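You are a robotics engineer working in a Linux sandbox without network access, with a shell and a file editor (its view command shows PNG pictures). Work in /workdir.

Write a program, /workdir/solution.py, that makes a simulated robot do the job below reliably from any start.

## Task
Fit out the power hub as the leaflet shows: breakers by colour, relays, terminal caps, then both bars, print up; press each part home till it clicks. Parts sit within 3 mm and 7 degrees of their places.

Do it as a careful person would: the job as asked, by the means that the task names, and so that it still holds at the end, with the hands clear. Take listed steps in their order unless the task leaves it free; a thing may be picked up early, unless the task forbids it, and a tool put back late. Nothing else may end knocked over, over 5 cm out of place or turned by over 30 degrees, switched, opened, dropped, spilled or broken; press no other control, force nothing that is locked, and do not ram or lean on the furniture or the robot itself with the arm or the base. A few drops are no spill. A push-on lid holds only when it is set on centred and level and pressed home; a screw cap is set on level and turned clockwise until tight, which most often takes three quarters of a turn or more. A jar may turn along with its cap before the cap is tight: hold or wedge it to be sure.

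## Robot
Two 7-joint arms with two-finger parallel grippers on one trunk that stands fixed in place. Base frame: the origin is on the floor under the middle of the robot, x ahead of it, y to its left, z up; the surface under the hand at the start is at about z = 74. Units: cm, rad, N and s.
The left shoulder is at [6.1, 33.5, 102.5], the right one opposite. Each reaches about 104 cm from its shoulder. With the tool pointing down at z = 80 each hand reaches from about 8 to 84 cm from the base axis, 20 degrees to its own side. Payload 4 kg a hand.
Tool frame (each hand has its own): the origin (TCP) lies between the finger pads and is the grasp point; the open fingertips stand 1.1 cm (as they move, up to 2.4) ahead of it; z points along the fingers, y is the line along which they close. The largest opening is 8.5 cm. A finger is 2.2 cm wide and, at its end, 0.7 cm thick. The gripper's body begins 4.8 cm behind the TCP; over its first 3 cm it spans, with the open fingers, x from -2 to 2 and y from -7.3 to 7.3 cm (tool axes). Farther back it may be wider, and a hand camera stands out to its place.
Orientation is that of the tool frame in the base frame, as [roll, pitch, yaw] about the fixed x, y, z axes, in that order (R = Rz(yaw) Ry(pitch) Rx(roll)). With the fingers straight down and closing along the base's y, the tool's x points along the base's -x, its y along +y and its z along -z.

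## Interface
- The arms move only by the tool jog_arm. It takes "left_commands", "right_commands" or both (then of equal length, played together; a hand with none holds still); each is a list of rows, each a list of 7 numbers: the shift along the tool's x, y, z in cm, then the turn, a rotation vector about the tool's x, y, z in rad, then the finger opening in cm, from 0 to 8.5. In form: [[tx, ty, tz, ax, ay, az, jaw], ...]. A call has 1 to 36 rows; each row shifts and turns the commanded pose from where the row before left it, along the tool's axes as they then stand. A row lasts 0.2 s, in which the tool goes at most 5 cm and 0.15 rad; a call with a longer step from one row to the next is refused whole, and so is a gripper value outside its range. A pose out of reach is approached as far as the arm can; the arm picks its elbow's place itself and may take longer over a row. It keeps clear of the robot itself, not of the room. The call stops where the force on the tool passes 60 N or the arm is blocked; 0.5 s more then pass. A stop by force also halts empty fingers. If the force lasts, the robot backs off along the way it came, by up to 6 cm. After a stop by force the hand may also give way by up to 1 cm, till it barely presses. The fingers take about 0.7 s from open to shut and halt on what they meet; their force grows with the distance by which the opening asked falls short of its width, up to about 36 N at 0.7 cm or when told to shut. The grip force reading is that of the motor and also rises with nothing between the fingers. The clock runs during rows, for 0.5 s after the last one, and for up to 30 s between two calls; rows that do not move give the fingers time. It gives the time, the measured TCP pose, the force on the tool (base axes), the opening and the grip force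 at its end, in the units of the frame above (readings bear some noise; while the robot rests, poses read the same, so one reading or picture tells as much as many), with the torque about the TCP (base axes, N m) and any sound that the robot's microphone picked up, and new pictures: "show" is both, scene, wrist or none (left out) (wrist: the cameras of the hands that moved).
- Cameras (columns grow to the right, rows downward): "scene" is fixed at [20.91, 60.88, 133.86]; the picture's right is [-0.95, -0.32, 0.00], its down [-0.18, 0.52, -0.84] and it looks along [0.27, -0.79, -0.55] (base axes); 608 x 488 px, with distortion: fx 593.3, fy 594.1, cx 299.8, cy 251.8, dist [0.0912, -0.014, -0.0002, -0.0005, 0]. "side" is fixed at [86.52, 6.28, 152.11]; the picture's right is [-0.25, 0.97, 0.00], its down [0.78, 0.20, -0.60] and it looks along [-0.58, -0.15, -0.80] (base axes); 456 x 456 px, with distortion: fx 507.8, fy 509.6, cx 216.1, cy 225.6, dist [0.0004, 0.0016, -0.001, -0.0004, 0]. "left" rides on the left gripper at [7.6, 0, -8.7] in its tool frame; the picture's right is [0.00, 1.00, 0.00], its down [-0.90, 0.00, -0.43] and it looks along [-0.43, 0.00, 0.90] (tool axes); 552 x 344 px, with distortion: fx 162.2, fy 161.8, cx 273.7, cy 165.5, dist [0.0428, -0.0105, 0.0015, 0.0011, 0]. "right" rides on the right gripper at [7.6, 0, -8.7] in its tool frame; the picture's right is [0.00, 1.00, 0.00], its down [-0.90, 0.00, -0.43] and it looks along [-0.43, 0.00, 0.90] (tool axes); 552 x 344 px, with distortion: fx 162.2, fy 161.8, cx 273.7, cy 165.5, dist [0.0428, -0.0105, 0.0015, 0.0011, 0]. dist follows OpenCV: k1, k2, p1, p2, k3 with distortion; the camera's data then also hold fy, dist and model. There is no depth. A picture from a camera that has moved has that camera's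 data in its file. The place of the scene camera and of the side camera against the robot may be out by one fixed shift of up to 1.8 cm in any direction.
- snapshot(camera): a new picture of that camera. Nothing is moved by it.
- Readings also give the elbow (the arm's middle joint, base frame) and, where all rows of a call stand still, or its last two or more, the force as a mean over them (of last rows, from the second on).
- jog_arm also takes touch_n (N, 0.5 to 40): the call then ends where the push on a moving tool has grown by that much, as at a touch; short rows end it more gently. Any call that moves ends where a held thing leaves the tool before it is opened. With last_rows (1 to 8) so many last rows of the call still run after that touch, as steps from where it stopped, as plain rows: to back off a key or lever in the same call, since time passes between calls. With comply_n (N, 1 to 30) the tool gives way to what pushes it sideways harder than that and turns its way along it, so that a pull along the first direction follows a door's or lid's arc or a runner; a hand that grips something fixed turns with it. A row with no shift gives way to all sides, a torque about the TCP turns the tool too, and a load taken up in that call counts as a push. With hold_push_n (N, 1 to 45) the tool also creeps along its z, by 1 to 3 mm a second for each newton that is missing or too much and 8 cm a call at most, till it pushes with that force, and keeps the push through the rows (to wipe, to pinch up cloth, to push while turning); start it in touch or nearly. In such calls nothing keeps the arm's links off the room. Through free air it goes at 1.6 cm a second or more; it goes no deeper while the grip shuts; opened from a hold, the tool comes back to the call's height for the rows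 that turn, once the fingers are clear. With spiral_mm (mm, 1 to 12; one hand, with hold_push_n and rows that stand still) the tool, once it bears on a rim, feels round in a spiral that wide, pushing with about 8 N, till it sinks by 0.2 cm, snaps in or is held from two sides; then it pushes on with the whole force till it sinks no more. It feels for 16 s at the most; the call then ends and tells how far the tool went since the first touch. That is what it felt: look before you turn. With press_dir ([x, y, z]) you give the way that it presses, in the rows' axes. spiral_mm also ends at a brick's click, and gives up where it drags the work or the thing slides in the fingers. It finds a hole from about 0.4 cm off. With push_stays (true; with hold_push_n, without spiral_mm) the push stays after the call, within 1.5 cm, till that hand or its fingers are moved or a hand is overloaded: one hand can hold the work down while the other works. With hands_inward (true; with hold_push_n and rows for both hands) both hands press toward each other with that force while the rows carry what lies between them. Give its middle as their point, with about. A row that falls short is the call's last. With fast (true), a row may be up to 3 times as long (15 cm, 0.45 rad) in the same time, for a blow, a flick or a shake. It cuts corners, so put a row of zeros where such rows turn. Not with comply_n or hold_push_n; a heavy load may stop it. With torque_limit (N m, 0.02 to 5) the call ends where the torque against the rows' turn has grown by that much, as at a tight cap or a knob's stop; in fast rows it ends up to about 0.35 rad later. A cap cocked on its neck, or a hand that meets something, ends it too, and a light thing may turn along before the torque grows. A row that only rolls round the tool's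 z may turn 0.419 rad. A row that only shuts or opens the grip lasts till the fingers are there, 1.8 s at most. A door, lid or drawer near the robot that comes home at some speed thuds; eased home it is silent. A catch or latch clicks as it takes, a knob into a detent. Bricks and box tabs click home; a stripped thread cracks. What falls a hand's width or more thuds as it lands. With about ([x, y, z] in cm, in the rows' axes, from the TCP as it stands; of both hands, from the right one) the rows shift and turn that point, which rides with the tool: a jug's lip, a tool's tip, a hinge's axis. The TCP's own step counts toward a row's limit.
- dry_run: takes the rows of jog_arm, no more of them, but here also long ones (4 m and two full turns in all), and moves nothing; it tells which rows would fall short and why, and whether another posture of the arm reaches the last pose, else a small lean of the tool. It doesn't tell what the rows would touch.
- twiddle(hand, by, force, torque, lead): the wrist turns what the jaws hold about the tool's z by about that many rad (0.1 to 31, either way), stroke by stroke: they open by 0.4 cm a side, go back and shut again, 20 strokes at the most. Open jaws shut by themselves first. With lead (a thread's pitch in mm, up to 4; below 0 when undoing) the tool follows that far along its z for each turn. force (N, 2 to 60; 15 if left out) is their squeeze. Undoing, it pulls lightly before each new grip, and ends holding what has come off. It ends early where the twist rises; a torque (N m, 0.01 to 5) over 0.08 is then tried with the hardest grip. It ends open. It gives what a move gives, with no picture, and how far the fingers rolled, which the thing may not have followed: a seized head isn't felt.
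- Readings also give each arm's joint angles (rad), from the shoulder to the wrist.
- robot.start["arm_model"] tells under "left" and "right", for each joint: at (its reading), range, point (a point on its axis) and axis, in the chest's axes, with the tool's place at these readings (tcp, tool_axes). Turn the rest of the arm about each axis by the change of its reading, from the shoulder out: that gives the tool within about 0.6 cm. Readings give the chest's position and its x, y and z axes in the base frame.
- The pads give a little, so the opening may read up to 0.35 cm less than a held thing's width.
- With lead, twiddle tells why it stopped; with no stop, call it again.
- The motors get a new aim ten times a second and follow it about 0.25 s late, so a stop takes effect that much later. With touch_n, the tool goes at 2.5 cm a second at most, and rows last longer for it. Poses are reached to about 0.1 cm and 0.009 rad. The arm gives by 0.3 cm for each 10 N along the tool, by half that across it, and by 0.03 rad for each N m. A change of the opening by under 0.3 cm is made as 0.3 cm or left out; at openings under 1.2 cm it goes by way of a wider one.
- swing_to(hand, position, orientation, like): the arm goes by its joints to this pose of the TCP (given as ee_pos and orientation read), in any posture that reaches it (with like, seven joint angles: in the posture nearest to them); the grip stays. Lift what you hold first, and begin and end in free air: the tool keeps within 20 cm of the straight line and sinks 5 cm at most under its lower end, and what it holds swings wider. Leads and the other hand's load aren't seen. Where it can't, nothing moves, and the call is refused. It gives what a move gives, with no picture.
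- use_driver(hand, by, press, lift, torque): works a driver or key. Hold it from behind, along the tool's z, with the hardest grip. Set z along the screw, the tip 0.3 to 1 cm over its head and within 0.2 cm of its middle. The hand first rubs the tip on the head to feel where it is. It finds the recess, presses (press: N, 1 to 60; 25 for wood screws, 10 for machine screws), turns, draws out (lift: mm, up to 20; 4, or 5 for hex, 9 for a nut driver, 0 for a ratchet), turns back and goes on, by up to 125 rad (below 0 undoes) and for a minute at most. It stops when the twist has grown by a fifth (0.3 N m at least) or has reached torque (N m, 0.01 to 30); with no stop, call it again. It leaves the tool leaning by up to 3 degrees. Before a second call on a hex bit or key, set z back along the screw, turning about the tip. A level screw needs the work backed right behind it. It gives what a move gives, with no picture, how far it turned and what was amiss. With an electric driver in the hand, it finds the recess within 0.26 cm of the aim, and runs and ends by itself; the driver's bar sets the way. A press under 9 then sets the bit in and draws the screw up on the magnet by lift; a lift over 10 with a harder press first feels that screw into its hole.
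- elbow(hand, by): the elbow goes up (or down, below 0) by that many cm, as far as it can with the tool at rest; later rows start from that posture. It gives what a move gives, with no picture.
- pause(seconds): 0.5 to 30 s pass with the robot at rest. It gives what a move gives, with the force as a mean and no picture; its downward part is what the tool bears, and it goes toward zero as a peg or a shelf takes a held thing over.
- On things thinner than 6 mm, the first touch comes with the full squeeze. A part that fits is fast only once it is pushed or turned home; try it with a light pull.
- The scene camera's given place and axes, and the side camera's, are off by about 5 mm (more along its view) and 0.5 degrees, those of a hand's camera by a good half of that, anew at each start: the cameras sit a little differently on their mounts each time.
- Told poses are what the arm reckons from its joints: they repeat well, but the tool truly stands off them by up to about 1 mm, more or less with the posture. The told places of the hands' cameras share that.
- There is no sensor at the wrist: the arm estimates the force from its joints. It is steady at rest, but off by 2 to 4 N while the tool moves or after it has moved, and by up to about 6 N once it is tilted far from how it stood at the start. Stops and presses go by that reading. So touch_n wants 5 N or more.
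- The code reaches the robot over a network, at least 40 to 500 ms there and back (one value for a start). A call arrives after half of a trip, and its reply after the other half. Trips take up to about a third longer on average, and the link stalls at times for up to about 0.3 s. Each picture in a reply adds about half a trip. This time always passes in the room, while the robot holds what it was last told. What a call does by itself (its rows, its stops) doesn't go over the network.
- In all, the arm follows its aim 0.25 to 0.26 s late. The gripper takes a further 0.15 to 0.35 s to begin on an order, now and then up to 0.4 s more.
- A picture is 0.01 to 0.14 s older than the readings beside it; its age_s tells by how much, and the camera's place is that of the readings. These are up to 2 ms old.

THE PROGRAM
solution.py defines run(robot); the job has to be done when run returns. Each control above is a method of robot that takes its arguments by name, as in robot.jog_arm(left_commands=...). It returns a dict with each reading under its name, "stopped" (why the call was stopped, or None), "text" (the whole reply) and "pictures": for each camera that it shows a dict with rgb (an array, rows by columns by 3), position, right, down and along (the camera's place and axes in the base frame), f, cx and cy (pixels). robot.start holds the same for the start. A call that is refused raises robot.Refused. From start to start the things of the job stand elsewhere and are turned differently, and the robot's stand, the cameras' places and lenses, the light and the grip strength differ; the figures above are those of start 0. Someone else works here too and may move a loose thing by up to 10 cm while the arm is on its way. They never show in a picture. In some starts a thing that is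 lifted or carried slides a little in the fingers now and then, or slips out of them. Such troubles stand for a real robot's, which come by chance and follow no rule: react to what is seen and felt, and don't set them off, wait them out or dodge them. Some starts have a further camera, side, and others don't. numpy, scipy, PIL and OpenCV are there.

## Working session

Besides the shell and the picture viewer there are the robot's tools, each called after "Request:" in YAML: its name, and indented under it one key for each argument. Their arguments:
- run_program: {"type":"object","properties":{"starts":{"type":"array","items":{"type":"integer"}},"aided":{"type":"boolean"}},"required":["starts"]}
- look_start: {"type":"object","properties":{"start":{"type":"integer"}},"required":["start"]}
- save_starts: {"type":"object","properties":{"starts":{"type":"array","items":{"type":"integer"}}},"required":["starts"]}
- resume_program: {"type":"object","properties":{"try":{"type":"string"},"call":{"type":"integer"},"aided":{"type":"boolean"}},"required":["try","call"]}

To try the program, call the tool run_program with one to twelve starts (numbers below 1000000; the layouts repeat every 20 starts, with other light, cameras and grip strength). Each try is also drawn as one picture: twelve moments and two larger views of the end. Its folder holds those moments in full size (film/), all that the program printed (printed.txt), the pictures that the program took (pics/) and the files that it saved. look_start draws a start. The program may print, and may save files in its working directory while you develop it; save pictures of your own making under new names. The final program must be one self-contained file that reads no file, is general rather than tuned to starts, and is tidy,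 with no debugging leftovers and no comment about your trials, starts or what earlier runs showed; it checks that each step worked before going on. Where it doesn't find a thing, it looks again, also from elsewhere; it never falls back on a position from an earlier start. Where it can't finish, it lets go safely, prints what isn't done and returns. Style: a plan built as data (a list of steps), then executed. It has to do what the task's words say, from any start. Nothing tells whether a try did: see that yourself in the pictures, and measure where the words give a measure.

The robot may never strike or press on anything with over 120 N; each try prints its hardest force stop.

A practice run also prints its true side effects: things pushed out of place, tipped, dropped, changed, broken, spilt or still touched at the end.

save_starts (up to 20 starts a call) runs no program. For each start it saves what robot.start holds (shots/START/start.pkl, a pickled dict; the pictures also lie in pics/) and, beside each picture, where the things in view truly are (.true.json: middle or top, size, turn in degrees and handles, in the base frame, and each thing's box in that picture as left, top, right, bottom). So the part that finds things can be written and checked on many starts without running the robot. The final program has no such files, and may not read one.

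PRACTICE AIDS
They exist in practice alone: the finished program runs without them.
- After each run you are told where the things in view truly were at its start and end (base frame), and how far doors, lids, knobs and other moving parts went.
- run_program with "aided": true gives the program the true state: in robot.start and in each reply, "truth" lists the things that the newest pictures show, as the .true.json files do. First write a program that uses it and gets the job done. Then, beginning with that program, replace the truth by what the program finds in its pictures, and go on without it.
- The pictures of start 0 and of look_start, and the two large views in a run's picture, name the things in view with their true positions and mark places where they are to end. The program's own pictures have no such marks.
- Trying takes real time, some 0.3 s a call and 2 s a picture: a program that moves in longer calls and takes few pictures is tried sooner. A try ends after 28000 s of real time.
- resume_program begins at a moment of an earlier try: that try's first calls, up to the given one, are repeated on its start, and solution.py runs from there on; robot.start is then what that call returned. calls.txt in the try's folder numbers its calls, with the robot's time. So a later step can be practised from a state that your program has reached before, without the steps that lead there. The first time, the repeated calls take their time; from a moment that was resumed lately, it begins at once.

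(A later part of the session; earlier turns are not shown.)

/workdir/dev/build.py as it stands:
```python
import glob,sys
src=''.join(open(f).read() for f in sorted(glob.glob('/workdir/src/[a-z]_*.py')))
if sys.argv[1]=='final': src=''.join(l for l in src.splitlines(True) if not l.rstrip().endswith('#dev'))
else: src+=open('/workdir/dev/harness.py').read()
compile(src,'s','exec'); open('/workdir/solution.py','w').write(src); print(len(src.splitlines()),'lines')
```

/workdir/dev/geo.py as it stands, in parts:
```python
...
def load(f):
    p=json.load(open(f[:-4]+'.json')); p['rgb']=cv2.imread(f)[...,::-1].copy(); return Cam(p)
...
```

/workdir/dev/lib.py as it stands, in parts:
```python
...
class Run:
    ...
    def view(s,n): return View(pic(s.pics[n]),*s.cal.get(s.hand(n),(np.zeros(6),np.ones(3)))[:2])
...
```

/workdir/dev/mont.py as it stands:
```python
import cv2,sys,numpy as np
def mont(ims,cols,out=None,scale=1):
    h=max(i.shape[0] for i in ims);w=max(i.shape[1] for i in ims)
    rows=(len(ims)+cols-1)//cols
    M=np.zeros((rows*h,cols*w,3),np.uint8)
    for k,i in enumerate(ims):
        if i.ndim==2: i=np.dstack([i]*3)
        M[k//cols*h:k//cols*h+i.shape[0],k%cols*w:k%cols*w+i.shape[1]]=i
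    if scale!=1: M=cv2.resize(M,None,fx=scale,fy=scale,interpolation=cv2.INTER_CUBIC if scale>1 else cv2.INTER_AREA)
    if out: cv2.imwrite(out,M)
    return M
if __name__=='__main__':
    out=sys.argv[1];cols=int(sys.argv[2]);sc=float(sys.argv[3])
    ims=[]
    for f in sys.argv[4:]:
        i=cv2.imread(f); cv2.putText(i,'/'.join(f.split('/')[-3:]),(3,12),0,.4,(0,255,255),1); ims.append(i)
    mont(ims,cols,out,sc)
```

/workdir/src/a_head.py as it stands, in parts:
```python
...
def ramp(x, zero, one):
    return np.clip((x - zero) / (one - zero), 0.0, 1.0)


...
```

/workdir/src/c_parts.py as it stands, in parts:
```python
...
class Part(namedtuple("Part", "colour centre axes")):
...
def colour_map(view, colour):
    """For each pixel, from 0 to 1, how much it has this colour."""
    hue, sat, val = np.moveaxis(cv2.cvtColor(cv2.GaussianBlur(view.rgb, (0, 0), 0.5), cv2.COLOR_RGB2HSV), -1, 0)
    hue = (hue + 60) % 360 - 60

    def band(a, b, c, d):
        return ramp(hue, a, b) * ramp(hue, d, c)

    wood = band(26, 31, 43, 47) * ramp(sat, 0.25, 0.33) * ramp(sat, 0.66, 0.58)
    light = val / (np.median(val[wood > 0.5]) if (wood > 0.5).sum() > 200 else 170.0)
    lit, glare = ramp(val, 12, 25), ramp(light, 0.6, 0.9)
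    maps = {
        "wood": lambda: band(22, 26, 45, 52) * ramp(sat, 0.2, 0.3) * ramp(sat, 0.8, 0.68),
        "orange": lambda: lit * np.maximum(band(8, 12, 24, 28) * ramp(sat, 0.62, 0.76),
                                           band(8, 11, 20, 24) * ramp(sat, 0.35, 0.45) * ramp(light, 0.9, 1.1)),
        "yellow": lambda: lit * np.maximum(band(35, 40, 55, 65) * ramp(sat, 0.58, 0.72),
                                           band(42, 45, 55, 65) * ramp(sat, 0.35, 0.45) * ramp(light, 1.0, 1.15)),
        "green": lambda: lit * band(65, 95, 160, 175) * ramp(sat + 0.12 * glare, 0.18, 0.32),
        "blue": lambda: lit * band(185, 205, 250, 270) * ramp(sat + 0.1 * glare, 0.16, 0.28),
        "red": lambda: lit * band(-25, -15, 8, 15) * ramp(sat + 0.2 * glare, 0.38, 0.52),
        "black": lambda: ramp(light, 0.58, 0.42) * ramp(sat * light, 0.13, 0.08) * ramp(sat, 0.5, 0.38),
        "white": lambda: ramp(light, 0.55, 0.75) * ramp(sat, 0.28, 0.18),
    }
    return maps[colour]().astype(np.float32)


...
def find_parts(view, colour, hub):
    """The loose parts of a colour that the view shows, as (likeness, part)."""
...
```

View /workdir/v/a.png

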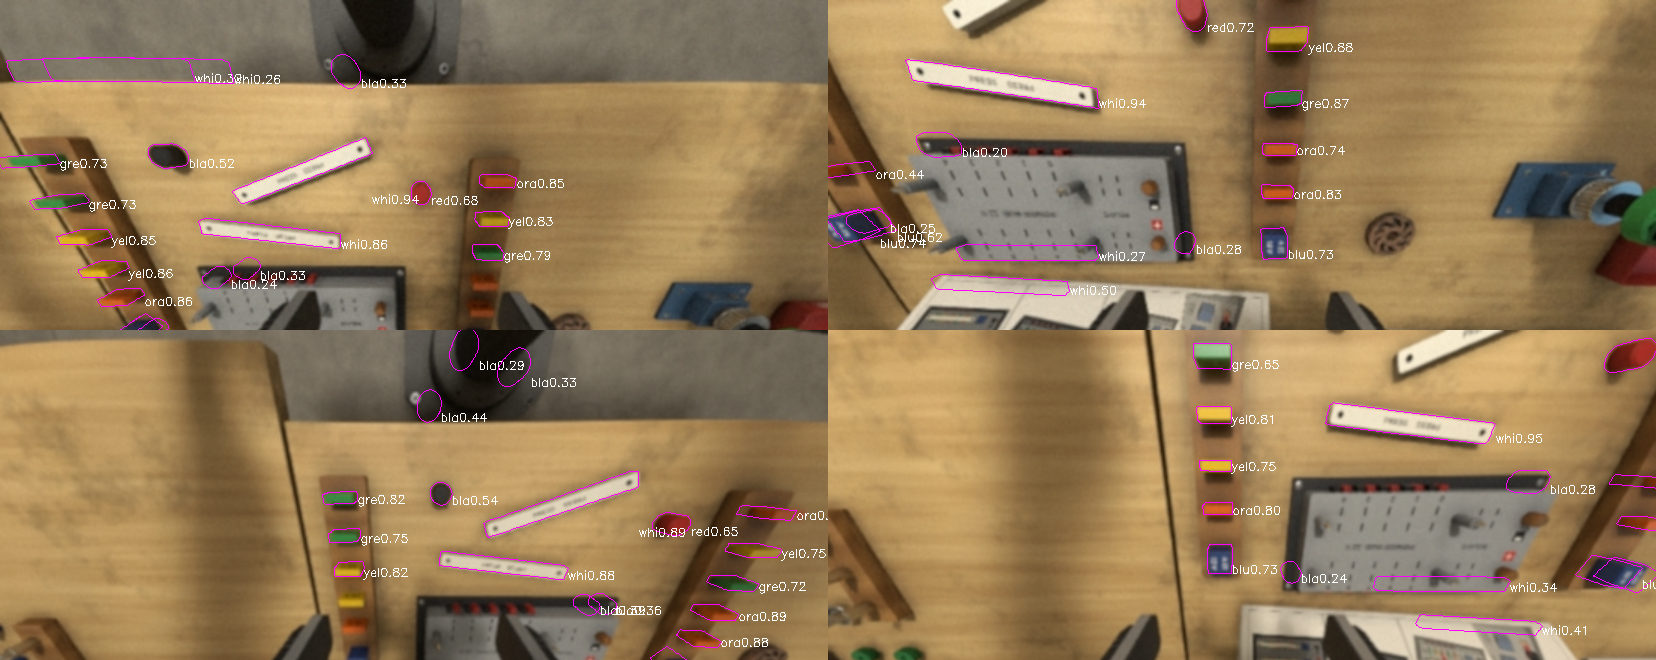

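```bash
cd /workdir; python3 - <<'E'
s=open('src/c_parts.py').read()
s=s.replace('''band(22, 26, 45, 52) * ramp(sat, 0.2, 0.3) * ramp(sat, 0.8, 0.68),''','''band(22, 26, 45, 52) * ramp(sat, 0.25, 0.35) * ramp(sat, 0.8, 0.68) * ramp(light, 0.2, 0.35),''')
s=s.replace('''        "black": lambda: ramp(light, 0.58, 0.42) * ramp(sat * light, 0.13, 0.08) * ramp(sat, 0.5, 0.38),''','''        "black": lambda: ramp(light, 0.75, 0.55) * cv2.dilate(
            ramp(light, 0.62, 0.48) * ramp(sat * light, 0.13, 0.08) * ramp(sat, 0.45, 0.33), np.ones((3, 3))),''')
open('src/c_parts.py','w').write(s)
E
python3 dev/build.py dev; cd dev; python3 - <<'E'
from lib import *
R=Run('../runs/009_start0')
for n in (8,9,15,16):
    v=R.view(n)
    for c in ('black','white','red'): print(n,c,[(round(sc,2),p.centre[:2].round().tolist()) for sc,p in find_parts(v,c,R.hub0) if sc>.15])
E
```

```text
1139 lines
8 black [(0.67, [32.0, -17.0]), (0.26, [47.0, -17.0]), (0.32, [55.0, -28.0]), (0.47, [46.0, -14.0]), (0.29, [55.0, -32.0])]
8 white [(0.94, [34.0, -4.0]), (0.86, [41.0, -9.0]), (0.3, [25.0, -22.0]), (0.25, [25.0, -17.0])]
8 red [(0.68, [36.0, 9.0])]
9 black [(0.29, [58.0, 7.0]), (0.31, [54.0, -29.0]), (0.27, [46.0, -17.0]), (0.16, [46.0, -3.0]), (0.25, [55.0, 17.0])]
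9 white [(0.94, [41.0, -9.0]), (0.26, [58.0, -13.0]), (0.5, [63.0, -18.0])]
9 red [(0.73, [36.0, 9.0])]
15 black [(0.81, [32.0, -17.0]), (0.47, [46.0, 5.0]), (0.41, [46.0, 3.0]), (0.33, [55.0, 18.0])]
15 white [(0.89, [33.0, -4.0]), (0.88, [41.0, -9.0])]
15 red [(0.65, [35.0, 9.0])]
16 black [(0.34, [46.0, 5.0]), (0.32, [57.0, -19.0]), (0.15, [48.0, -19.0]), (0.17, [46.0, -1.0]), (0.15, [46.0, -13.0]), (0.21, [55.0, 17.0]), (0.25, [57.0, -27.0])]
16 white [(0.95, [41.0, -9.0]), (0.34, [58.0, 1.0]), (0.4, [65.0, 8.0])]
16 red [(0.69, [36.0, 9.0])]
```

Request:
run_program:
  starts: [16,9,15,1,2,3]
  aided: true

```text
start 16: the program ran to its end; ended at 13 s after 8 calls; force stops 0; side effects: none; picture: runs/010_start16/film.png
truly, at the start (base frame, cm): relay middle [79.4, 19.7, 76.5], turned 8.0 degrees; relay middle [71.1, -25.5, 76.5], turned -13.0 degrees; orange breaker middle [69.9, 18.4, 76.4], turned 8.0 degrees; green breaker middle [53.9, -21.6, 76.4], turned -13.0 degrees; orange breaker middle [58.0, 16.8, 76.4], turned 8.0 degrees; yellow breaker middle [61.7, -23.3, 76.4], turned -13.0 degrees; green breaker middle [50.0, -20.7, 76.4], turned -13.0 degrees; yellow breaker middle [62.0, 17.3, 76.4], turned 8.0 degrees; orange breaker middle [65.6, -24.2, 76.4], turned -13.0 degrees; green breaker middle [65.9, 17.9, 76.4], turned 8.0 degrees; orange breaker middle [73.8, 18.9, 76.4], turned 8.0 degrees; yellow breaker middle [57.8, -22.5, 76.4], turned -13.0 degrees; black terminal cap middle [48.4, -9.3, 75.0], turned 109.0 degrees; retaining bar middle [53.5, -6.6, 74.5], turned -98.0 degrees; red terminal cap middle [52.1, 6.7, 75.0], turned -17.0 degrees; retaining bar middle [61.1, -0.1, 74.5], turned -83.0 degrees
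truly, at the end (base frame, cm): relay middle [79.4, 19.7, 76.5], turned 8.0 degrees; relay middle [71.1, -25.5, 76.5], turned -13.0 degrees; orange breaker middle [69.9, 18.4, 76.4], turned 8.0 degrees; green breaker middle [53.9, -21.6, 76.4], turned -13.0 degrees; orange breaker middle [58.0, 16.8, 76.4], turned 8.0 degrees; yellow breaker middle [61.7, -23.3, 76.4], turned -13.0 degrees; green breaker middle [50.0, -20.7, 76.4], turned -13.0 degrees; yellow breaker middle [62.0, 17.3, 76.4], turned 8.0 degrees; orange breaker middle [65.6, -24.2, 76.4], turned -13.0 degrees; green breaker middle [65.9, 17.9, 76.4], turned 8.0 degrees; orange breaker middle [73.8, 18.9, 76.4], turned 8.0 degrees; yellow breaker middle [57.8, -22.5, 76.4], turned -13.0 degrees; black terminal cap middle [48.4, -9.3, 75.0], turned 109.0 degrees; retaining bar middle [53.5, -6.6, 74.5], turned -98.0 degrees; red terminal cap middle [52.1, 6.7, 75.0], turned -17.0 degrees; retaining bar middle [61.1, -0.1, 74.5], turned -83.0 degrees
Could not sight the hub with the left camera: the left arm fell short of its goal
Traceback (most recent call last):
Traceback (most recent call last):

start 9: the program ran to its end; ended at 5 s after 4 calls; force stops 0; side effects: none; picture: runs/010_start9/film.png
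truly, at the start (base frame, cm): relay middle [68.1, 22.0, 76.5], turned 6.0 degrees; relay middle [62.0, -19.4, 76.5], turned 11.0 degrees; orange breaker middle [58.5, 21.0, 76.4], turned 6.0 degrees; green breaker middle [44.8, -22.7, 76.4], turned 11.0 degrees; orange breaker middle [46.6, 19.6, 76.4], turned 6.0 degrees; yellow breaker middle [52.6, -21.2, 76.4], turned 11.0 degrees; green breaker middle [40.8, -23.4, 76.4], turned 11.0 degrees; yellow breaker middle [50.6, 20.1, 76.4], turned 6.0 degrees; orange breaker middle [56.5, -20.4, 76.4], turned 11.0 degrees; green breaker middle [54.6, 20.5, 76.4], turned 6.0 degrees; orange breaker middle [62.5, 21.4, 76.4], turned 6.0 degrees; yellow breaker middle [48.7, -21.9, 76.4], turned 11.0 degrees; black terminal cap middle [40.2, 1.7, 75.0], turned -104.0 degrees; retaining bar middle [48.5, -1.5, 74.5], turned -110.0 degrees; red terminal cap middle [45.4, 11.5, 75.0], turned -53.0 degrees; retaining bar middle [54.5, 6.6, 74.5], turned -90.0 degrees
truly, at the end (base frame, cm): relay middle [68.1, 22.0, 76.5], turned 6.0 degrees; relay middle [62.0, -19.4, 76.5], turned 11.0 degrees; orange breaker middle [58.5, 21.0, 76.4], turned 6.0 degrees; green breaker middle [44.8, -22.7, 76.4], turned 11.0 degrees; orange breaker middle [46.6, 19.6, 76.4], turned 6.0 degrees; yellow breaker middle [52.6, -21.2, 76.4], turned 11.0 degrees; green breaker middle [40.8, -23.4, 76.4], turned 11.0 degrees; yellow breaker middle [50.6, 20.1, 76.4], turned 6.0 degrees; orange breaker middle [56.5, -20.4, 76.4], turned 11.0 degrees; green breaker middle [54.6, 20.5, 76.4], turned 6.0 degrees; orange breaker middle [62.5, 21.4, 76.4], turned 6.0 degrees; yellow breaker middle [48.7, -21.9, 76.4], turned 11.0 degrees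; black terminal cap middle [40.2, 1.7, 75.0], turned -104.0 degrees; retaining bar middle [48.5, -1.5, 74.5], turned -110.0 degrees; red terminal cap middle [45.4, 11.5, 75.0], turned -53.0 degrees; retaining bar middle [54.5, 6.6, 74.5], turned -90.0 degrees
Could not find the hub: the left arm fell short of its goal
Traceback (most recent call last):
Traceback (most recent call last):

start 15: the program ran to its end; ended at 522 s after 278 calls; force stops 0; side effects: none; picture: runs/010_start15/film.png
truly, at the start (base frame, cm): relay middle [55.3, 26.9, 76.5], turned 6.0 degrees; relay middle [54.7, -16.9, 76.5], turned 0.0 degrees; orange breaker middle [45.7, 25.9, 76.4], turned 6.0 degrees; green breaker middle [37.1, -16.7, 76.4], turned 0.0 degrees; orange breaker middle [33.8, 24.7, 76.4], turned 6.0 degrees; yellow breaker middle [45.1, -16.8, 76.4], turned 0.0 degrees; green breaker middle [33.1, -16.7, 76.4], turned 0.0 degrees; yellow breaker middle [37.8, 25.1, 76.4], turned 6.0 degrees; orange breaker middle [49.1, -16.8, 76.4], turned 0.0 degrees; green breaker middle [41.8, 25.5, 76.4], turned 6.0 degrees; orange breaker middle [49.7, 26.4, 76.4], turned 6.0 degrees; yellow breaker middle [41.1, -16.8, 76.4], turned 0.0 degrees; black terminal cap middle [36.5, -10.0, 75.0], turned -179.0 degrees; retaining bar middle [35.7, 3.3, 74.5], turned -68.0 degrees; red terminal cap middle [38.1, 13.8, 75.0], turned 83.0 degrees; retaining bar middle [43.3, 9.6, 74.8], turned -80.0 degrees
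truly, at the end (base frame, cm): relay middle [55.6, 10.2, 77.9], turned 90.0 degrees; relay middle [49.5, 10.2, 77.9], turned -90.0 degrees; orange breaker middle [55.5, -2.2, 77.7], turned -90.0 degrees; green breaker middle [55.5, 0.2, 77.7], turned -89.0 degrees; orange breaker middle [49.5, 5.0, 77.7], turned -90.0 degrees; yellow breaker middle [55.5, -4.6, 77.7], turned -90.0 degrees; green breaker middle [49.5, -4.6, 77.7], turned -90.0 degrees; yellow breaker middle [49.5, -2.2, 77.7], turned -91.0 degrees; orange breaker middle [55.5, 2.6, 77.7], turned -90.0 degrees; green breaker middle [49.5, 2.6, 77.7], turned -90.0 degrees; orange breaker middle [49.5, 0.2, 77.7], turned -90.0 degrees; yellow breaker middle [55.5, 5.0, 77.7], turned -89.0 degrees; black terminal cap middle [49.5, 14.3, 78.2], turned -89.0 degrees; retaining bar middle [55.5, 0.2, 80.0], turned -90.0 degrees; red terminal cap middle [55.5, 14.3, 78.2], turned 172.0 degrees; retaining bar middle [49.5, 0.2, 80.0], turned -90.0 degrees
The hub is fitted out.
 calls 278 clock 522.0

start 1: the program ran to its end; ended at 500 s after 266 calls; force stops 0; side effects: none; picture: runs/010_start1/film.png
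truly, at the start (base frame, cm): relay middle [56.0, 19.3, 76.5], turned -24.0 degrees; relay middle [55.9, -19.2, 76.5], turned 7.0 degrees; orange breaker middle [47.3, 23.2, 76.4], turned -24.0 degrees; green breaker middle [38.4, -21.2, 76.4], turned 7.0 degrees; orange breaker middle [36.3, 28.1, 76.4], turned -24.0 degrees; yellow breaker middle [46.3, -20.3, 76.4], turned 7.0 degrees; green breaker middle [34.4, -21.7, 76.4], turned 7.0 degrees; yellow breaker middle [40.0, 26.5, 76.4], turned -24.0 degrees; orange breaker middle [50.3, -19.9, 76.4], turned 7.0 degrees; green breaker middle [43.6, 24.8, 76.4], turned -24.0 degrees; orange breaker middle [50.9, 21.6, 76.4], turned -24.0 degrees; yellow breaker middle [42.4, -20.8, 76.4], turned 7.0 degrees; black terminal cap middle [30.1, -5.8, 75.0], turned 31.0 degrees; retaining bar middle [35.2, 0.1, 74.5], turned -98.0 degrees; red terminal cap middle [29.6, 1.0, 75.0], turned -83.0 degrees; retaining bar middle [42.2, -1.3, 74.5], turned -85.0 degrees
truly, at the end (base frame, cm): relay middle [55.6, 5.2, 77.9], turned -90.0 degrees; relay middle [49.6, 5.2, 77.9], turned -90.0 degrees; orange breaker middle [49.5, -4.8, 77.7], turned -90.0 degrees; green breaker middle [49.5, -9.6, 77.7], turned 90.0 degrees; orange breaker middle [55.5, -2.4, 77.7], turned -90.0 degrees; yellow breaker middle [55.5, -9.6, 77.7], turned 90.0 degrees; green breaker middle [55.5, -4.8, 77.7], turned 90.0 degrees; yellow breaker middle [55.5, 0.0, 77.7], turned -90.0 degrees; orange breaker middle [55.5, -7.2, 77.7], turned 90.0 degrees; green breaker middle [49.5, -2.4, 77.7], turned -89.0 degrees; orange breaker middle [49.5, 0.0, 77.7], turned -90.0 degrees; yellow breaker middle [49.5, -7.2, 77.7], turned 91.0 degrees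; black terminal cap middle [49.5, 9.3, 78.2], turned -29.0 degrees; retaining bar middle [49.5, -4.8, 80.0], turned -90.0 degrees; red terminal cap middle [55.5, 9.3, 78.2], turned -143.0 degrees; retaining bar middle [55.5, -4.8, 80.0], turned -90.0 degrees
The hub is fitted out.
 calls 266 clock 500.4

start 2: the program ran to its end; ended at 513 s after 233 calls; force stops 0; side effects: hub relay right is still touched; picture: runs/010_start2/film.png
truly, at the start (base frame, cm): relay middle [54.1, 15.8, 76.5], turned 5.0 degrees; relay middle [54.6, -27.0, 76.5], turned -1.0 degrees; orange breaker middle [44.6, 14.9, 76.4], turned 5.0 degrees; green breaker middle [37.0, -26.7, 76.4], turned -1.0 degrees; orange breaker middle [32.6, 13.8, 76.4], turned 5.0 degrees; yellow breaker middle [45.0, -26.8, 76.4], turned -1.0 degrees; green breaker middle [33.0, -26.6, 76.4], turned -1.0 degrees; yellow breaker middle [36.6, 14.2, 76.4], turned 5.0 degrees; orange breaker middle [49.0, -26.9, 76.4], turned -1.0 degrees; green breaker middle [40.6, 14.6, 76.4], turned 5.0 degrees; orange breaker middle [48.6, 15.3, 76.4], turned 5.0 degrees; yellow breaker middle [41.0, -26.8, 76.4], turned -1.0 degrees; black terminal cap middle [32.5, -19.5, 75.0], turned -44.0 degrees; retaining bar middle [31.5, -3.8, 74.5], turned -62.0 degrees; red terminal cap middle [36.3, 6.2, 75.0], turned -93.0 degrees; retaining bar middle [41.0, -4.2, 74.5], turned -98.0 degrees
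truly, at the end (base frame, cm): relay middle [54.1, 15.8, 76.6], turned 5.0 degrees; relay middle [55.1, 0.2, 88.7], turned 90.0 degrees; orange breaker middle [55.5, -12.2, 77.7], turned 90.0 degrees; green breaker middle [49.5, -14.6, 77.7], turned 90.0 degrees; orange breaker middle [49.5, -9.8, 77.7], turned 91.0 degrees; yellow breaker middle [55.5, -14.6, 77.7], turned 90.0 degrees; green breaker middle [49.5, -7.4, 77.7], turned 90.0 degrees; yellow breaker middle [49.5, -12.2, 77.7], turned 90.0 degrees; orange breaker middle [49.5, -5.0, 77.7], turned 91.0 degrees; green breaker middle [55.5, -9.8, 77.7], turned 90.0 degrees; orange breaker middle [55.5, -7.4, 77.7], turned 91.0 degrees; yellow breaker middle [55.5, -5.0, 77.7], turned 91.0 degrees; black terminal cap middle [32.5, -19.5, 75.0], turned -44.0 degrees; retaining bar middle [31.5, -3.8, 74.5], turned -62.0 degrees; red terminal cap middle [36.3, 6.2, 75.0], turned -93.0 degrees; retaining bar middle [41.0, -4.2, 74.5], turned -98.0 degrees
Could not fit the blue relay at 6.2 in the far row: the part didn't find its seat
 calls 233 clock 512.3

start 3: the program ran to its end; ended at 496 s after 256 calls; force stops 0; side effects: none; picture: runs/010_start3/film.png
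truly, at the start (base frame, cm): relay middle [53.0, 24.3, 76.5], turned -5.0 degrees; relay middle [53.1, -15.8, 76.5], turned 5.0 degrees; orange breaker middle [43.4, 25.2, 76.4], turned -5.0 degrees; green breaker middle [35.5, -17.4, 76.4], turned 5.0 degrees; orange breaker middle [31.5, 26.3, 76.4], turned -5.0 degrees; yellow breaker middle [43.5, -16.7, 76.4], turned 5.0 degrees; green breaker middle [31.6, -17.8, 76.4], turned 5.0 degrees; yellow breaker middle [35.4, 26.0, 76.4], turned -5.0 degrees; orange breaker middle [47.5, -16.3, 76.4], turned 5.0 degrees; green breaker middle [39.4, 25.6, 76.4], turned -5.0 degrees; orange breaker middle [47.4, 24.9, 76.4], turned -5.0 degrees; yellow breaker middle [39.5, -17.1, 76.4], turned 5.0 degrees; black terminal cap middle [29.2, -3.5, 75.0], turned 176.0 degrees; retaining bar middle [33.5, -1.5, 74.5], turned -94.0 degrees; red terminal cap middle [37.2, 15.0, 75.0], turned -2.0 degrees; retaining bar middle [40.9, 1.4, 74.5], turned -79.0 degrees
truly, at the end (base frame, cm): relay middle [49.5, 10.2, 77.9], turned -90.0 degrees; relay middle [55.5, 10.2, 77.9], turned 90.0 degrees; orange breaker middle [55.5, 2.6, 77.7], turned -90.0 degrees; green breaker middle [49.5, 2.6, 77.7], turned -90.0 degrees; orange breaker middle [49.5, 5.0, 77.7], turned -90.0 degrees; yellow breaker middle [49.5, -2.2, 77.7], turned -90.0 degrees; green breaker middle [49.5, -4.6, 77.7], turned 90.0 degrees; yellow breaker middle [55.5, 5.0, 77.7], turned -90.0 degrees; orange breaker middle [55.5, -2.2, 77.7], turned -90.0 degrees; green breaker middle [55.5, 0.2, 77.7], turned -90.0 degrees; orange breaker middle [49.5, 0.2, 77.7], turned -90.0 degrees; yellow breaker middle [55.5, -4.6, 77.7], turned -90.0 degrees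; black terminal cap middle [49.5, 14.3, 78.2], turned -122.0 degrees; retaining bar middle [49.5, 0.2, 80.0], turned -90.0 degrees; red terminal cap middle [55.5, 14.3, 78.2], turned 56.0 degrees; retaining bar middle [55.5, 0.2, 80.0], turned -90.0 degrees
The hub is fitted out.
 calls 256 clock 496.4
```

```bash
cd /workdir; ls runs; for s in 16 9; do echo "--- $s"; cat runs/010_start$s/log.txt | cut -c1-260; python3 - <<E
import pickle
L=pickle.load(open('runs/010_start$s/log.pkl','rb'))
for n,name,k,r in L[-3:]:
    print(n,name,len(k.get('left_commands',k.get('right_commands',[]))),[l for l in r['text'].split('\n') if l.startswith(('left_ee','left_or','left_j','left j','left_el')) or not l.startswith(('left','right','chest','clock'))])
E
done
```

```text
002_start15
003_start0
004_start0
005_start0
006_start0
007_start0
008_start0
009_start0
010_start1
010_start15
010_start16
010_start2
010_start3
010_start9
--- 16
hub [43.7 33.3 -0. ] 0
hub [72.69 -6.37  0.  ] 28
  close [72.64 -6.23  0.  ] 28
Could not sight the hub with the left camera: the left arm fell short of its goal
Traceback (most recent call last):
  File "solution.py", line 1090, in run
    action(job, *arguments)
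    ~~~~~~^^^^^^^^^^^^^^^^^
  File "solution.py", line 851, in calibrate
    views = [self.look(arm, self.hub.point(0, 0), distance, yaw) for yaw, distance in HUB_VIEWS]
             ~~~~~~~~~^^^^^^^^^^^^^^^^^^^^^^^^^^^^^^^^^^^^^^^^^^
  File "solution.py", line 826, in look
    arm.travel(pose, show="wrist")
    ~~~~~~~~~~^^^^^^^^^^^^^^^^^^^^
  File "solution.py", line 669, in travel
    raise Trouble(f"the {self.hand} arm fell short of its goal")
<run_path>.Trouble: the left arm fell short of its goal

During handling of the above exception, another exception occurred:

Traceback (most recent call last):
  File "solution.py", line 1135, in run
    try: _run(spy)
         ~~~~^^^^^
  File "solution.py", line 1094, in run
    if attempt == 2 or not job.recover():
                           ~~~~~~~~~~~^^
  File "solution.py", line 1063, in recover
    arm.move(arm.pose.at_height(max(arm.pose.at[2], CRUISE)), show="both")
    ~~~~~~~~^^^^^^^^^^^^^^^^^^^^^^^^^^^^^^^^^^^^^^^^^^^^^^^^^^^^^^^^^^^^^^
  File "solution.py", line 648, in move
    stopped = self.play(rows, **options)
  File "solution.py", line 618, in play
    self.reply = self.robot.jog_arm(**{f"{self.hand}_commands": chunk}, **extras)
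                 ~~~~~~~~~~~~~~~~~~^^^^^^^^^^^^^^^^^^^^^^^^^^^^^^^^^^^^^^^^^^^^^^
  File "solution.py", line 1107, in call
    r = getattr(s._r, name)(**k); s.n += 1
Refused: 9.03 is not a number from 0 to 8.5

5 jog_arm 3 ['left_ee_pos: [74.14, -6.24, 86.61]', 'left_orientation: [3.139, 0.4, 3.14]', 'left_joint angles: [0.412, 1.21, -0.82, 0.642, 1.08, 1.223, 2.203]', 'left_elbow: [42.22, 18.0, 117.79]', "left joints allow a turn about the tool's z of: [0.873, -5.411]"]
6 jog_arm 20 ['left_ee_pos: [73.21, -4.5, 87.34]', 'left_orientation: [-3.127, 0.253, -2.766]', 'left_joint angles: [0.572, 1.36, -0.792, 0.065, 0.988, 1.585, 2.168]', 'left_elbow: [40.9, 11.42, 111.72]', "left joints allow a turn about the tool's z of: [0.873, -5.236]"]
7 snapshot 0 ['taken']
--- 9
Could not find the hub: the left arm fell short of its goal
Traceback (most recent call last):
  File "solution.py", line 1090, in run
    action(job, *arguments)
    ~~~~~~^^^^^^^^^^^^^^^^^
  File "solution.py", line 834, in find_hub
    view = self.look(arm, np.array([x, y, DECK]), 37)
  File "solution.py", line 826, in look
    arm.travel(pose, show="wrist")
    ~~~~~~~~~~^^^^^^^^^^^^^^^^^^^^
  File "solution.py", line 669, in travel
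    raise Trouble(f"the {self.hand} arm fell short of its goal")
<run_path>.Trouble: the left arm fell short of its goal

During handling of the above exception, another exception occurred:

Traceback (most recent call last):
  File "solution.py", line 1135, in run
    try: _run(spy)
         ~~~~^^^^^
  File "solution.py", line 1094, in run
    if attempt == 2 or not job.recover():
                           ~~~~~~~~~~~^^
  File "solution.py", line 1063, in recover
    arm.move(arm.pose.at_height(max(arm.pose.at[2], CRUISE)), show="both")
    ~~~~~~~~^^^^^^^^^^^^^^^^^^^^^^^^^^^^^^^^^^^^^^^^^^^^^^^^^^^^^^^^^^^^^^
  File "solution.py", line 648, in move
    stopped = self.play(rows, **options)
  File "solution.py", line 618, in play
    self.reply = self.robot.jog_arm(**{f"{self.hand}_commands": chunk}, **extras)
                 ~~~~~~~~~~~~~~~~~~^^^^^^^^^^^^^^^^^^^^^^^^^^^^^^^^^^^^^^^^^^^^^^
  File "solution.py", line 1107, in call
    r = getattr(s._r, name)(**k); s.n += 1
Refused: 9.03 is not a number from 0 to 8.5

1 jog_arm 6 ['left_ee_pos: [47.49, 26.55, 106.25]', 'left_orientation: [3.142, 0.002, -3.138]', 'left_joint angles: [2.424, -0.789, 1.431, 1.52, 0.789, 1.703, 2.222]', 'left_elbow: [28.89, 51.53, 132.59]']
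2 jog_arm 8 ['left_ee_pos: [55.22, 8.52, 105.42]', 'left_orientation: [3.142, 0.0, -3.138]', 'left_joint angles: [3.063, -0.939, 1.637, 1.037, 0.984, 1.827, 2.124]', 'left_elbow: [39.6, 34.39, 127.89]', "left joints allow a turn about the tool's z of: [0.873, -5.061]"]
3 snapshot 0 ['taken']
```

```bash
cd /workdir; sed -n '/blue/,$p' runs/010_start2/log.txt | tail -n +1 | grep -v loose | cut -c1-200 | tail -42; grep -h "SLID\|MOVED\|  !" runs/010_start*/log.txt | cut -c1-200 | head -30
```

```text
== Seat(colour='blue', u=3.0, v=6.2)
  look right 0.79 moved [0.13 0.05 0.  ] 1.9 at [ 54.88 -26.96  77.15] yaw 90.1
  look right 0.58 moved [-0.1  -0.16  0.  ] 1.0 at [ 54.78 -27.12  77.15] yaw 91.1
  grip gap 2.6 off [0.01 0.05 0.08] F [-0.88 -1.31 -0.6 ] lean -0.0 yaw -3.12>-1.57 cost 0.9
  held 0.57 shift [-0.1   0.06  0.01] turn [-0.    -0.003  0.   ] marks 7/7 [ 0.06 -0.03] -0.002
  lead (0, 0) lag 0.34 off [ 0.04 -0.02] F [-3.69 -3.07  3.92]
    more lag 0.22 off [ 0.06 -0.05] F [-4.6  -4.43  9.93]
  lead (0, 0.14) lag 0.32 off [ 0.06 -0.13] F [-1.35 -3.59  3.91]
    more lag 0.21 off [ 0.04 -0.13] F [-3.37 -4.53  9.22]
  lead (0, -0.14) lag 0.32 off [0.02 0.06] F [-2.33  0.46  5.54]
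    more lag 0.20 off [0.03 0.08] F [-2.07 -1.45  9.74]
  lead (0.22, 0) lag 0.42 off [-0.08  0.01] F [-5.3  -2.42  7.85]
    more lag 0.41 off [-0.09  0.02] F [-8.03 -3.93 13.82]
  lead (-0.22, 0) lag 0.38 off [ 0.09 -0.02] F [-1.59 -2.26  4.76]
    more lag 0.21 off [ 0.14 -0.05] F [-2.68 -3.04  8.77]
  lead (0.2, 0.15) lag 0.63 off [0.02 0.04] F [-3.55 -3.47  8.35]
    more lag 0.62 off [0.07 0.09] F [-5.2  -4.34 16.04]
  lead (-0.2, -0.15) lag 0.35 off [0.1  0.09] F [-0.8  -0.63  6.  ]
    more lag 0.21 off [0.15 0.1 ] F [-2.27 -1.76  9.77]
  lead (0.2, -0.15) lag 0.43 off [-0.05  0.12] F [-4.86 -1.19  5.72]
    more lag 0.37 off [-0.1   0.13] F [-6.8  -2.59 11.79]
  lead (-0.2, 0.15) lag 0.62 off [0.07 0.07] F [-2.35 -1.77  8.51]
    more lag 0.62 off [0.07 0.07] F [-4.   -3.24 14.64]
  lead (0, 0.3) lag 0.60 off [ 0.01 -0.02] F [-3.8  -3.74  9.34]
    more lag 0.60 off [0.03 0.03] F [-4.84 -3.61 15.27]
  lead (0, -0.3) lag 0.62 off [0.05 0.05] F [-4.39 -2.87  8.45]
    more lag 0.62 off [0.04 0.05] F [-4.36 -2.83 14.86]
  lead (0.42, 0) lag 0.61 off [0.02 0.05] F [-4.56 -2.94  8.58]
    more lag 0.61 off [0.03 0.05] F [-5.88 -2.98 14.57]
  lead (-0.42, 0) lag 0.62 off [-0.04 -0.01] F [-3.36 -3.41  9.84]
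    more lag 0.61 off [0.01 0.04] F [-4.87 -3.46 16.35]
Could not fit the blue relay at 6.2 in the far row: the part didn't find its seat
    SLID 146 orange breaker [-0.06  0.02  0.27] tilt 0 yaw 90.0
    MOVED 268 retaining bar [43.2, 9.6, 76.8] -80.0 tilt 23 tcp [42.63 12.58 78.66]
    MOVED 269 retaining bar [49.6, 0.2, 82.1] -90.0 tilt 23 tcp [49.57  3.26 83.94]
    SLID 270 green breaker [-2.38  0.04  3.9 ] tilt 0 yaw -90.0
    MOVED 270 retaining bar [49.5, 0.3, 81.6] -90.0 tilt 23 tcp [49.52  3.34 83.39]
    SLID 272 green breaker [ 0.02 -0.15 -1.18] tilt 0 yaw -90.0
    MOVED 272 retaining bar [49.4, 0.2, 80.4] -90.0 tilt 21 tcp [49.38  3.34 82.21]
```

```bash
cd /workdir; grep -l "SLID 146" runs/010_*/log.txt; grep -h -B5 -A8 "SLID 146" runs/010_*/log.txt | cut -c1-170; for s in 15 1 3; do echo "--- $s"; sed -n "/colour='blue', u=3/,\$p" runs/010_start$s/log.txt | grep -v "^  look\|MOVED\|^  grip gap 2" | cut -c1-150; done
python3 - <<'E'
import pickle
for s in range(20):
    S=pickle.load(open(f'shots/{s}/start.pkl','rb')); print(s,S['left_joint angles'],S['right_joint angles'])
E
```

```text
runs/010_start1/log.txt
  lead (0, 0) lag 0.07 off [ 0.   -0.03] F [-0.54  0.88  2.08]
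  press 0.11/8 0.03/15 ['snap']  lean -0.00 off [ 0.04 -0.05]
== Seat(colour='orange', u=3.0, v=-6.2)
  look right 0.92 moved [-0.22 -0.06  0.  ] -0.7 at [ 49.97 -19.9   77.  ] yaw 95.6
  grip gap 0.89 off [ 0.   -0.02 -0.01] F [0.6  1.25 1.92] lean -0.0 yaw -1.47>0.00 cost 2.4
    SLID 146 orange breaker [-0.06  0.02  0.27] tilt 0 yaw 90.0
  held 0.62 shift [0.07 0.07 0.  ] turn [-0.     0.001  0.004] marks 21/22 [-0.01 -0.  ] -0.002
  lead (0, 0) lag 0.06 off [0.02 0.01] F [0.57 1.11 1.56]
  press 0.11/9 0.01/16 ['snap']  lean -0.00 off [-0.02  0.03]
== Seat(colour='yellow', u=3.0, v=-8.6)
  look right 0.76 moved [-0.3  -0.06  0.  ] -1.9 at [ 45.95 -20.35  77.  ] yaw 95.6
  grip gap 0.93 off [-0.01 -0.01  0.01] F [0.81 0.41 1.11] lean -0.0 yaw -1.47>0.00 cost 4.9
  held 0.85 shift [-0.    0.08  0.  ] turn [-0.     0.003  0.004] marks 21/21 [-0.01  0.03] -0.001
  lead (0, 0) lag 0.01 off [ 0.03 -0.02] F [-0.04  0.81  2.63]
--- 15
== Seat(colour='blue', u=3.0, v=6.2)
  held 0.83 shift [-0.11  0.04  0.01] turn [ 0.    -0.009 -0.001] marks 11/11 [-0.04  0.01] -0.001
  lead (0, 0) lag 0.35 off [0.03 0.04] F [ 0.1  -0.42  1.87]
    more lag 0.02 off [0.02 0.06] F [-1.3   0.11  4.7 ]
  press 0.48/11 0.33/17 0.04/23 ['snap']  lean -0.00 off [ 0.28 -0.01]
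== Seat(colour='blue', u=-3.0, v=6.2)
  held 0.51 shift [0.14 0.09 0.01] turn [-0.    -0.003  0.003] marks 4/5 [ 0.04 -0.02] 0.001
  lead (0, 0) lag 0.42 off [0.07 0.  ] F [-1.9  -0.72  6.51]
    more lag 0.34 off [0.01 0.02] F [-4.17 -2.18 12.57]
  lead (0, 0.14) lag 0.42 off [ 0.08 -0.12] F [-0.84 -3.03  3.48]
    more lag 0.09 off [ 0.04 -0.1 ] F [-2.44 -2.67  4.74]
  press 0.56/11 0.46/17 0.34/24 0.33/30 0.33/34 0.27/38 -0.03/38 ['snap']  lean -0.00 off [-0.02 -0.08]
== Seat(colour='red', u=3.0, v=10.3)
  held 0.70 shift [0.03 0.04 0.  ] turn [ 0.    -0.003 -0.   ] marks 0/3 [0. 0.] 0.000
  lead (0, 0) lag 0.01 off [-0.01 -0.08] F [-1.87 -1.04 -1.57]
  press 0.05/6 0.02/14 -0.05/21 ['snap']  lean -0.00 off [ 0.02 -0.01]
== Seat(colour='black', u=-3.0, v=10.3)
  held 0.65 shift [-0.05  0.03  0.  ] turn [-0.    -0.002  0.   ] marks 4/4 [-0.02 -0.  ] -0.000
  lead (0, 0) lag -0.04 off [ 0.05 -0.03] F [-0.83  1.8  -1.53]
  press 0.05/5 0.02/14 -0.08/22 ['snap']  lean -0.00 off [ 0.03 -0.04]
== Seat(colour='white', u=3.0, v=-3.8)
  grip gap 1.6 off [-0.04 -0.04 -0.01] F [-0.13 -1.99 -1.07] lean -0.0 yaw 1.96>1.57 cost 2.1
  held 0.96 shift [ 0.03  0.05 -0.  ] turn [ 0.    -0.004  0.   ] marks 5/5 [-0.04  0.04] -0.001
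  lead (0, 0) lag 0.00 off [ 0.08 -0.04] F [-0.08 -0.9  -2.67]
  press 0.09/5 0.07/13 0.06/20 -0.03/26 ['snap']  lean -0.00 off [-0.05 -0.02]
== Seat(colour='white', u=-3.0, v=-3.8)
  grip gap 1.83 off [0.06 0.04 0.01] F [ 0.64 -0.45 -0.62] lean -0.0 yaw 1.75>1.57 cost 3.3
  held 0.40 shift [ 0.01 -0.04 -0.01] turn [ 0.    -0.016 -0.003] marks 6/6 [-0.01  0.04] 0.000
    SLID 270 green breaker [-2.38  0.04  3.9 ] tilt 0 yaw -90.0
    SLID 272 green breaker [ 0.02 -0.15 -1.18] tilt 0 yaw -90.0
  lead (0, 0) lag -0.04 off [-0.02 -0.07] F [-1.38 -2.18 -0.95]
  press 0.08/5 -0.04/12 ['snap']  lean -0.00 off [-0.01 -0.1 ]
The hub is fitted out.
--- 1
== Seat(colour='blue', u=3.0, v=6.2)
  held 0.49 shift [ 0.06 -0.04  0.02] turn [-0.    -0.008 -0.002] marks 11/12 [0.   0.04] -0.001
  lead (0, 0) lag 0.29 off [ 0.05 -0.06] F [-0.42  1.58  2.21]
    more lag 0.06 off [ 0.08 -0.06] F [-0.92  2.08  6.59]
  press 0.48/10 0.35/17 0.09/23 ['snap']  lean -0.00 off [ 0.09 -0.03]
== Seat(colour='blue', u=-3.0, v=6.2)
  held 0.55 shift [ 0.01 -0.04  0.02] turn [-0.    -0.002 -0.001] marks 5/5 [ 0.04 -0.03] 0.000
  lead (0, 0) lag 0.34 off [0.02 0.  ] F [ 0.16 -0.45  7.65]
    more lag 0.19 off [ 0.02 -0.01] F [-1.16 -1.26 11.99]
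  press 0.55/17 0.49/25 0.06/27 ['snap']  lean -0.00 off [ 0.14 -0.05]
== Seat(colour='red', u=3.0, v=10.3)
  held 0.70 shift [ 0.07 -0.02  0.  ] turn [-0.    -0.002 -0.   ] marks 0/1 [0. 0.] 0.000
  lead (0, 0) lag -0.01 off [0.02 0.03] F [0.3  0.86 1.22]
  press 0.08/7 0.06/14 0.03/21 -0.03/26 ['snap']  lean -0.00 off [0.05 0.01]
== Seat(colour='black', u=-3.0, v=10.3)
  held 0.38 shift [ 0.05 -0.01  0.  ] turn [-0.    -0.001  0.   ] marks 0/0 [0. 0.] 0.000
  lead (0, 0) lag 0.07 off [0. 0.] F [-0.46  0.01  1.45]
  press 0.13/7 0.10/15 -0.04/21 ['snap']  lean -0.00 off [-0.06  0.03]
== Seat(colour='white', u=3.0, v=-3.8)
  grip gap 1.59 off [-0.05 -0.04 -0.01] F [0.58 0.61 1.5 ] lean -0.0 yaw -1.49>-1.57 cost 2.0
  held 0.97 shift [-0.07 -0.04 -0.01] turn [0.    0.    0.001] marks 5/5 [ 0.02 -0.03] -0.001
  lead (0, 0) lag -0.03 off [0.02 0.04] F [0.93 1.   2.51]
  press 0.12/9 0.11/18 0.09/27 0.02/32 ['snap']  lean -0.00 off [0.06 0.04]
== Seat(colour='white', u=-3.0, v=-3.8)
  grip gap 1.59 off [ 0.    0.03 -0.02] F [0.57 1.21 3.15] lean -0.0 yaw -1.71>-1.57 cost 2.1
  held 0.96 shift [ 0.01 -0.04 -0.  ] turn [-0.     0.006  0.002] marks 5/5 [0.02 0.01] 0.000
  lead (0, 0) lag -0.02 off [ 0.03 -0.01] F [-0.91  0.95  1.94]
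  press 0.12/10 0.10/19 0.09/28 0.02/35 ['snap']  lean -0.00 off [-0.02  0.01]
The hub is fitted out.
--- 3
== Seat(colour='blue', u=3.0, v=6.2)
  held 0.73 shift [ 0.07 -0.05  0.02] turn [ 0.    -0.004 -0.001] marks 10/11 [ 0.01 -0.  ] -0.002
  lead (0, 0) lag 0.30 off [ 0.05 -0.03] F [-1.95  1.55  5.57]
    more lag 0.02 off [ 0.06 -0.03] F [-2.86  2.13  7.94]
  press 0.53/13 0.32/19 0.10/23 -0.02/31 ['snap']  lean -0.00 off [ 0.01 -0.04]
== Seat(colour='blue', u=-3.0, v=6.2)
  held 0.85 shift [ 0.04 -0.05  0.03] turn [-0.    -0.003 -0.001] marks 10/11 [-0.    0.04] 0.000
  lead (0, 0) lag 0.35 off [0.12 0.  ] F [-2.53  1.69  7.82]
    more lag 0.01 off [ 0.1  -0.02] F [-2.75  1.66 10.02]
  press 0.54/14 0.40/22 0.02/26 ['snap']  lean -0.00 off [-0.01  0.07]
== Seat(colour='red', u=3.0, v=10.3)
  held 0.77 shift [-0.03  0.01  0.  ] turn [-0.    -0.002 -0.   ] marks 5/5 [0.01 0.03] 0.002
  lead (0, 0) lag -0.01 off [ 0.03 -0.05] F [0.25 0.37 0.31]
  press 0.11/8 0.08/17 -0.06/24 ['snap']  lean -0.00 off [ 0.03 -0.07]
== Seat(colour='black', u=-3.0, v=10.3)
  held 0.68 shift [0.03 0.01 0.  ] turn [-0.    -0.003 -0.   ] marks 7/8 [ 0.03 -0.  ] 0.000
  lead (0, 0) lag 0.02 off [-0.03 -0.07] F [-2.24  0.27  1.02]
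  press 0.10/9 -0.03/17 ['snap']  lean -0.00 off [0.06 0.01]
== Seat(colour='white', u=3.0, v=-3.8)
  grip gap 1.6 off [ 0.01 -0.03  0.02] F [-0.45  1.01  0.8 ] lean -0.0 yaw 1.77>1.57 cost 2.1
  held 0.95 shift [ 0.02 -0.01 -0.  ] turn [-0.    -0.001 -0.002] marks 5/5 [-0.04  0.02] 0.000
  lead (0, 0) lag 0.00 off [ 0.04 -0.07] F [-0.33  0.47  0.7 ]
  press 0.10/7 0.08/15 0.00/22 ['snap']  lean -0.00 off [-0.   -0.03]
== Seat(colour='white', u=-3.0, v=-3.8)
  grip gap 1.6 off [ 0.04 -0.05  0.04] F [-0.78  0.37  0.1 ] lean -0.0 yaw 1.51>1.57 cost 2.1
  held 0.95 shift [ 0.   -0.02 -0.01] turn [-0.    -0.003 -0.001] marks 0/3 [0. 0.] 0.000
  lead (0, 0) lag 0.01 off [0.01 0.01] F [-0.5  -0.36  0.18]
  press 0.11/8 0.09/18 0.08/26 -0.02/32 ['snap']  lean -0.00 off [-0.07  0.06]
The hub is fitted out.
0 [0.209, 0.372, -0.469, 1.377, 0.168, 1.433, 2.468] [-0.62, 0.515, -1.286, 1.389, 0.494, 1.592, 2.527]
1 [-0.084, 0.515, -0.695, 1.335, 0.325, 1.407, 2.543] [-0.407, 0.291, -1.026, 1.484, 0.25, 1.506, 2.525]
2 [0.201, 0.374, -0.483, 1.381, 0.173, 1.431, 2.464] [-0.965, 0.545, -1.559, 1.56, 0.546, 1.573, 2.553]
3 [-0.305, 0.4, -0.688, 1.583, 0.264, 1.253, 2.714] [-0.248, 0.297, -0.887, 1.41, 0.229, 1.538, 2.517]
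4 [-0.609, 0.621, -1.164, 1.503, 0.572, 1.395, 2.553] [0.08, 0.346, -0.572, 1.447, 0.187, 1.401, 2.484]
5 [0.124, 0.356, -0.532, 1.445, 0.18, 1.389, 2.48] [-0.675, 0.494, -1.047, 1.613, 0.442, 1.292, 2.697]
6 [-0.014, 0.571, -0.721, 1.257, 0.37, 1.445, 2.471] [-0.497, 0.529, -1.15, 1.433, 0.48, 1.484, 2.501]
7 [-0.072, 0.532, -0.693, 1.354, 0.337, 1.374, 2.522] [-0.654, 0.578, -1.346, 1.499, 0.562, 1.508, 2.456]
8 [-0.021, 0.571, -0.723, 1.265, 0.37, 1.436, 2.471] [-0.63, 0.567, -1.279, 1.539, 0.546, 1.44, 2.466]
9 [2.424, -0.789, 1.431, 1.52, 0.789, 1.703, 2.222] [-0.438, 0.572, -1.096, 1.506, 0.513, 1.377, 2.45]
10 [0.059, 0.302, -0.557, 1.381, 0.159, 1.503, 2.534] [-0.688, 0.66, -1.316, 1.433, 0.634, 1.525, 2.545]
11 [-0.658, 0.604, -1.463, 1.384, 0.604, 1.663, 2.424] [-0.127, 0.269, -0.716, 1.407, 0.176, 1.531, 2.566]
12 [-0.178, 0.541, -0.841, 1.358, 0.401, 1.414, 2.491] [-0.66, 0.609, -1.435, 1.436, 0.604, 1.604, 2.417]
13 [0.11, 0.339, -0.546, 1.381, 0.175, 1.471, 2.492] [0.543, 0.545, 0.962, 1.424, -0.447, 1.4, -2.717]
14 [0.141, 0.349, -0.536, 1.306, 0.176, 1.534, 2.482] [-0.796, 0.576, -1.475, 1.513, 0.574, 1.566, 2.478]
15 [-0.574, 0.412, -1.044, 1.48, 0.354, 1.454, 2.667] [-0.108, 0.361, -0.824, 1.421, 0.264, 1.471, 2.433]
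16 [-0.576, 0.459, -1.435, 1.475, 0.456, 1.593, 2.311] [-0.33, 0.538, -0.946, 1.482, 0.44, 1.347, 2.496]
17 [0.065, 0.48, -0.456, 1.326, 0.208, 1.384, 2.63] [-0.826, 0.606, -1.518, 1.55, 0.604, 1.559, 2.452]
18 [0.134, 0.347, -0.532, 1.363, 0.173, 1.478, 2.484] [0.682, 0.478, 1.225, 1.442, -0.449, 1.529, -2.618]
19 [-0.588, 0.426, -1.065, 1.515, 0.375, 1.419, 2.648] [0.154, 0.346, -0.51, 1.347, 0.168, 1.491, 2.491]
```

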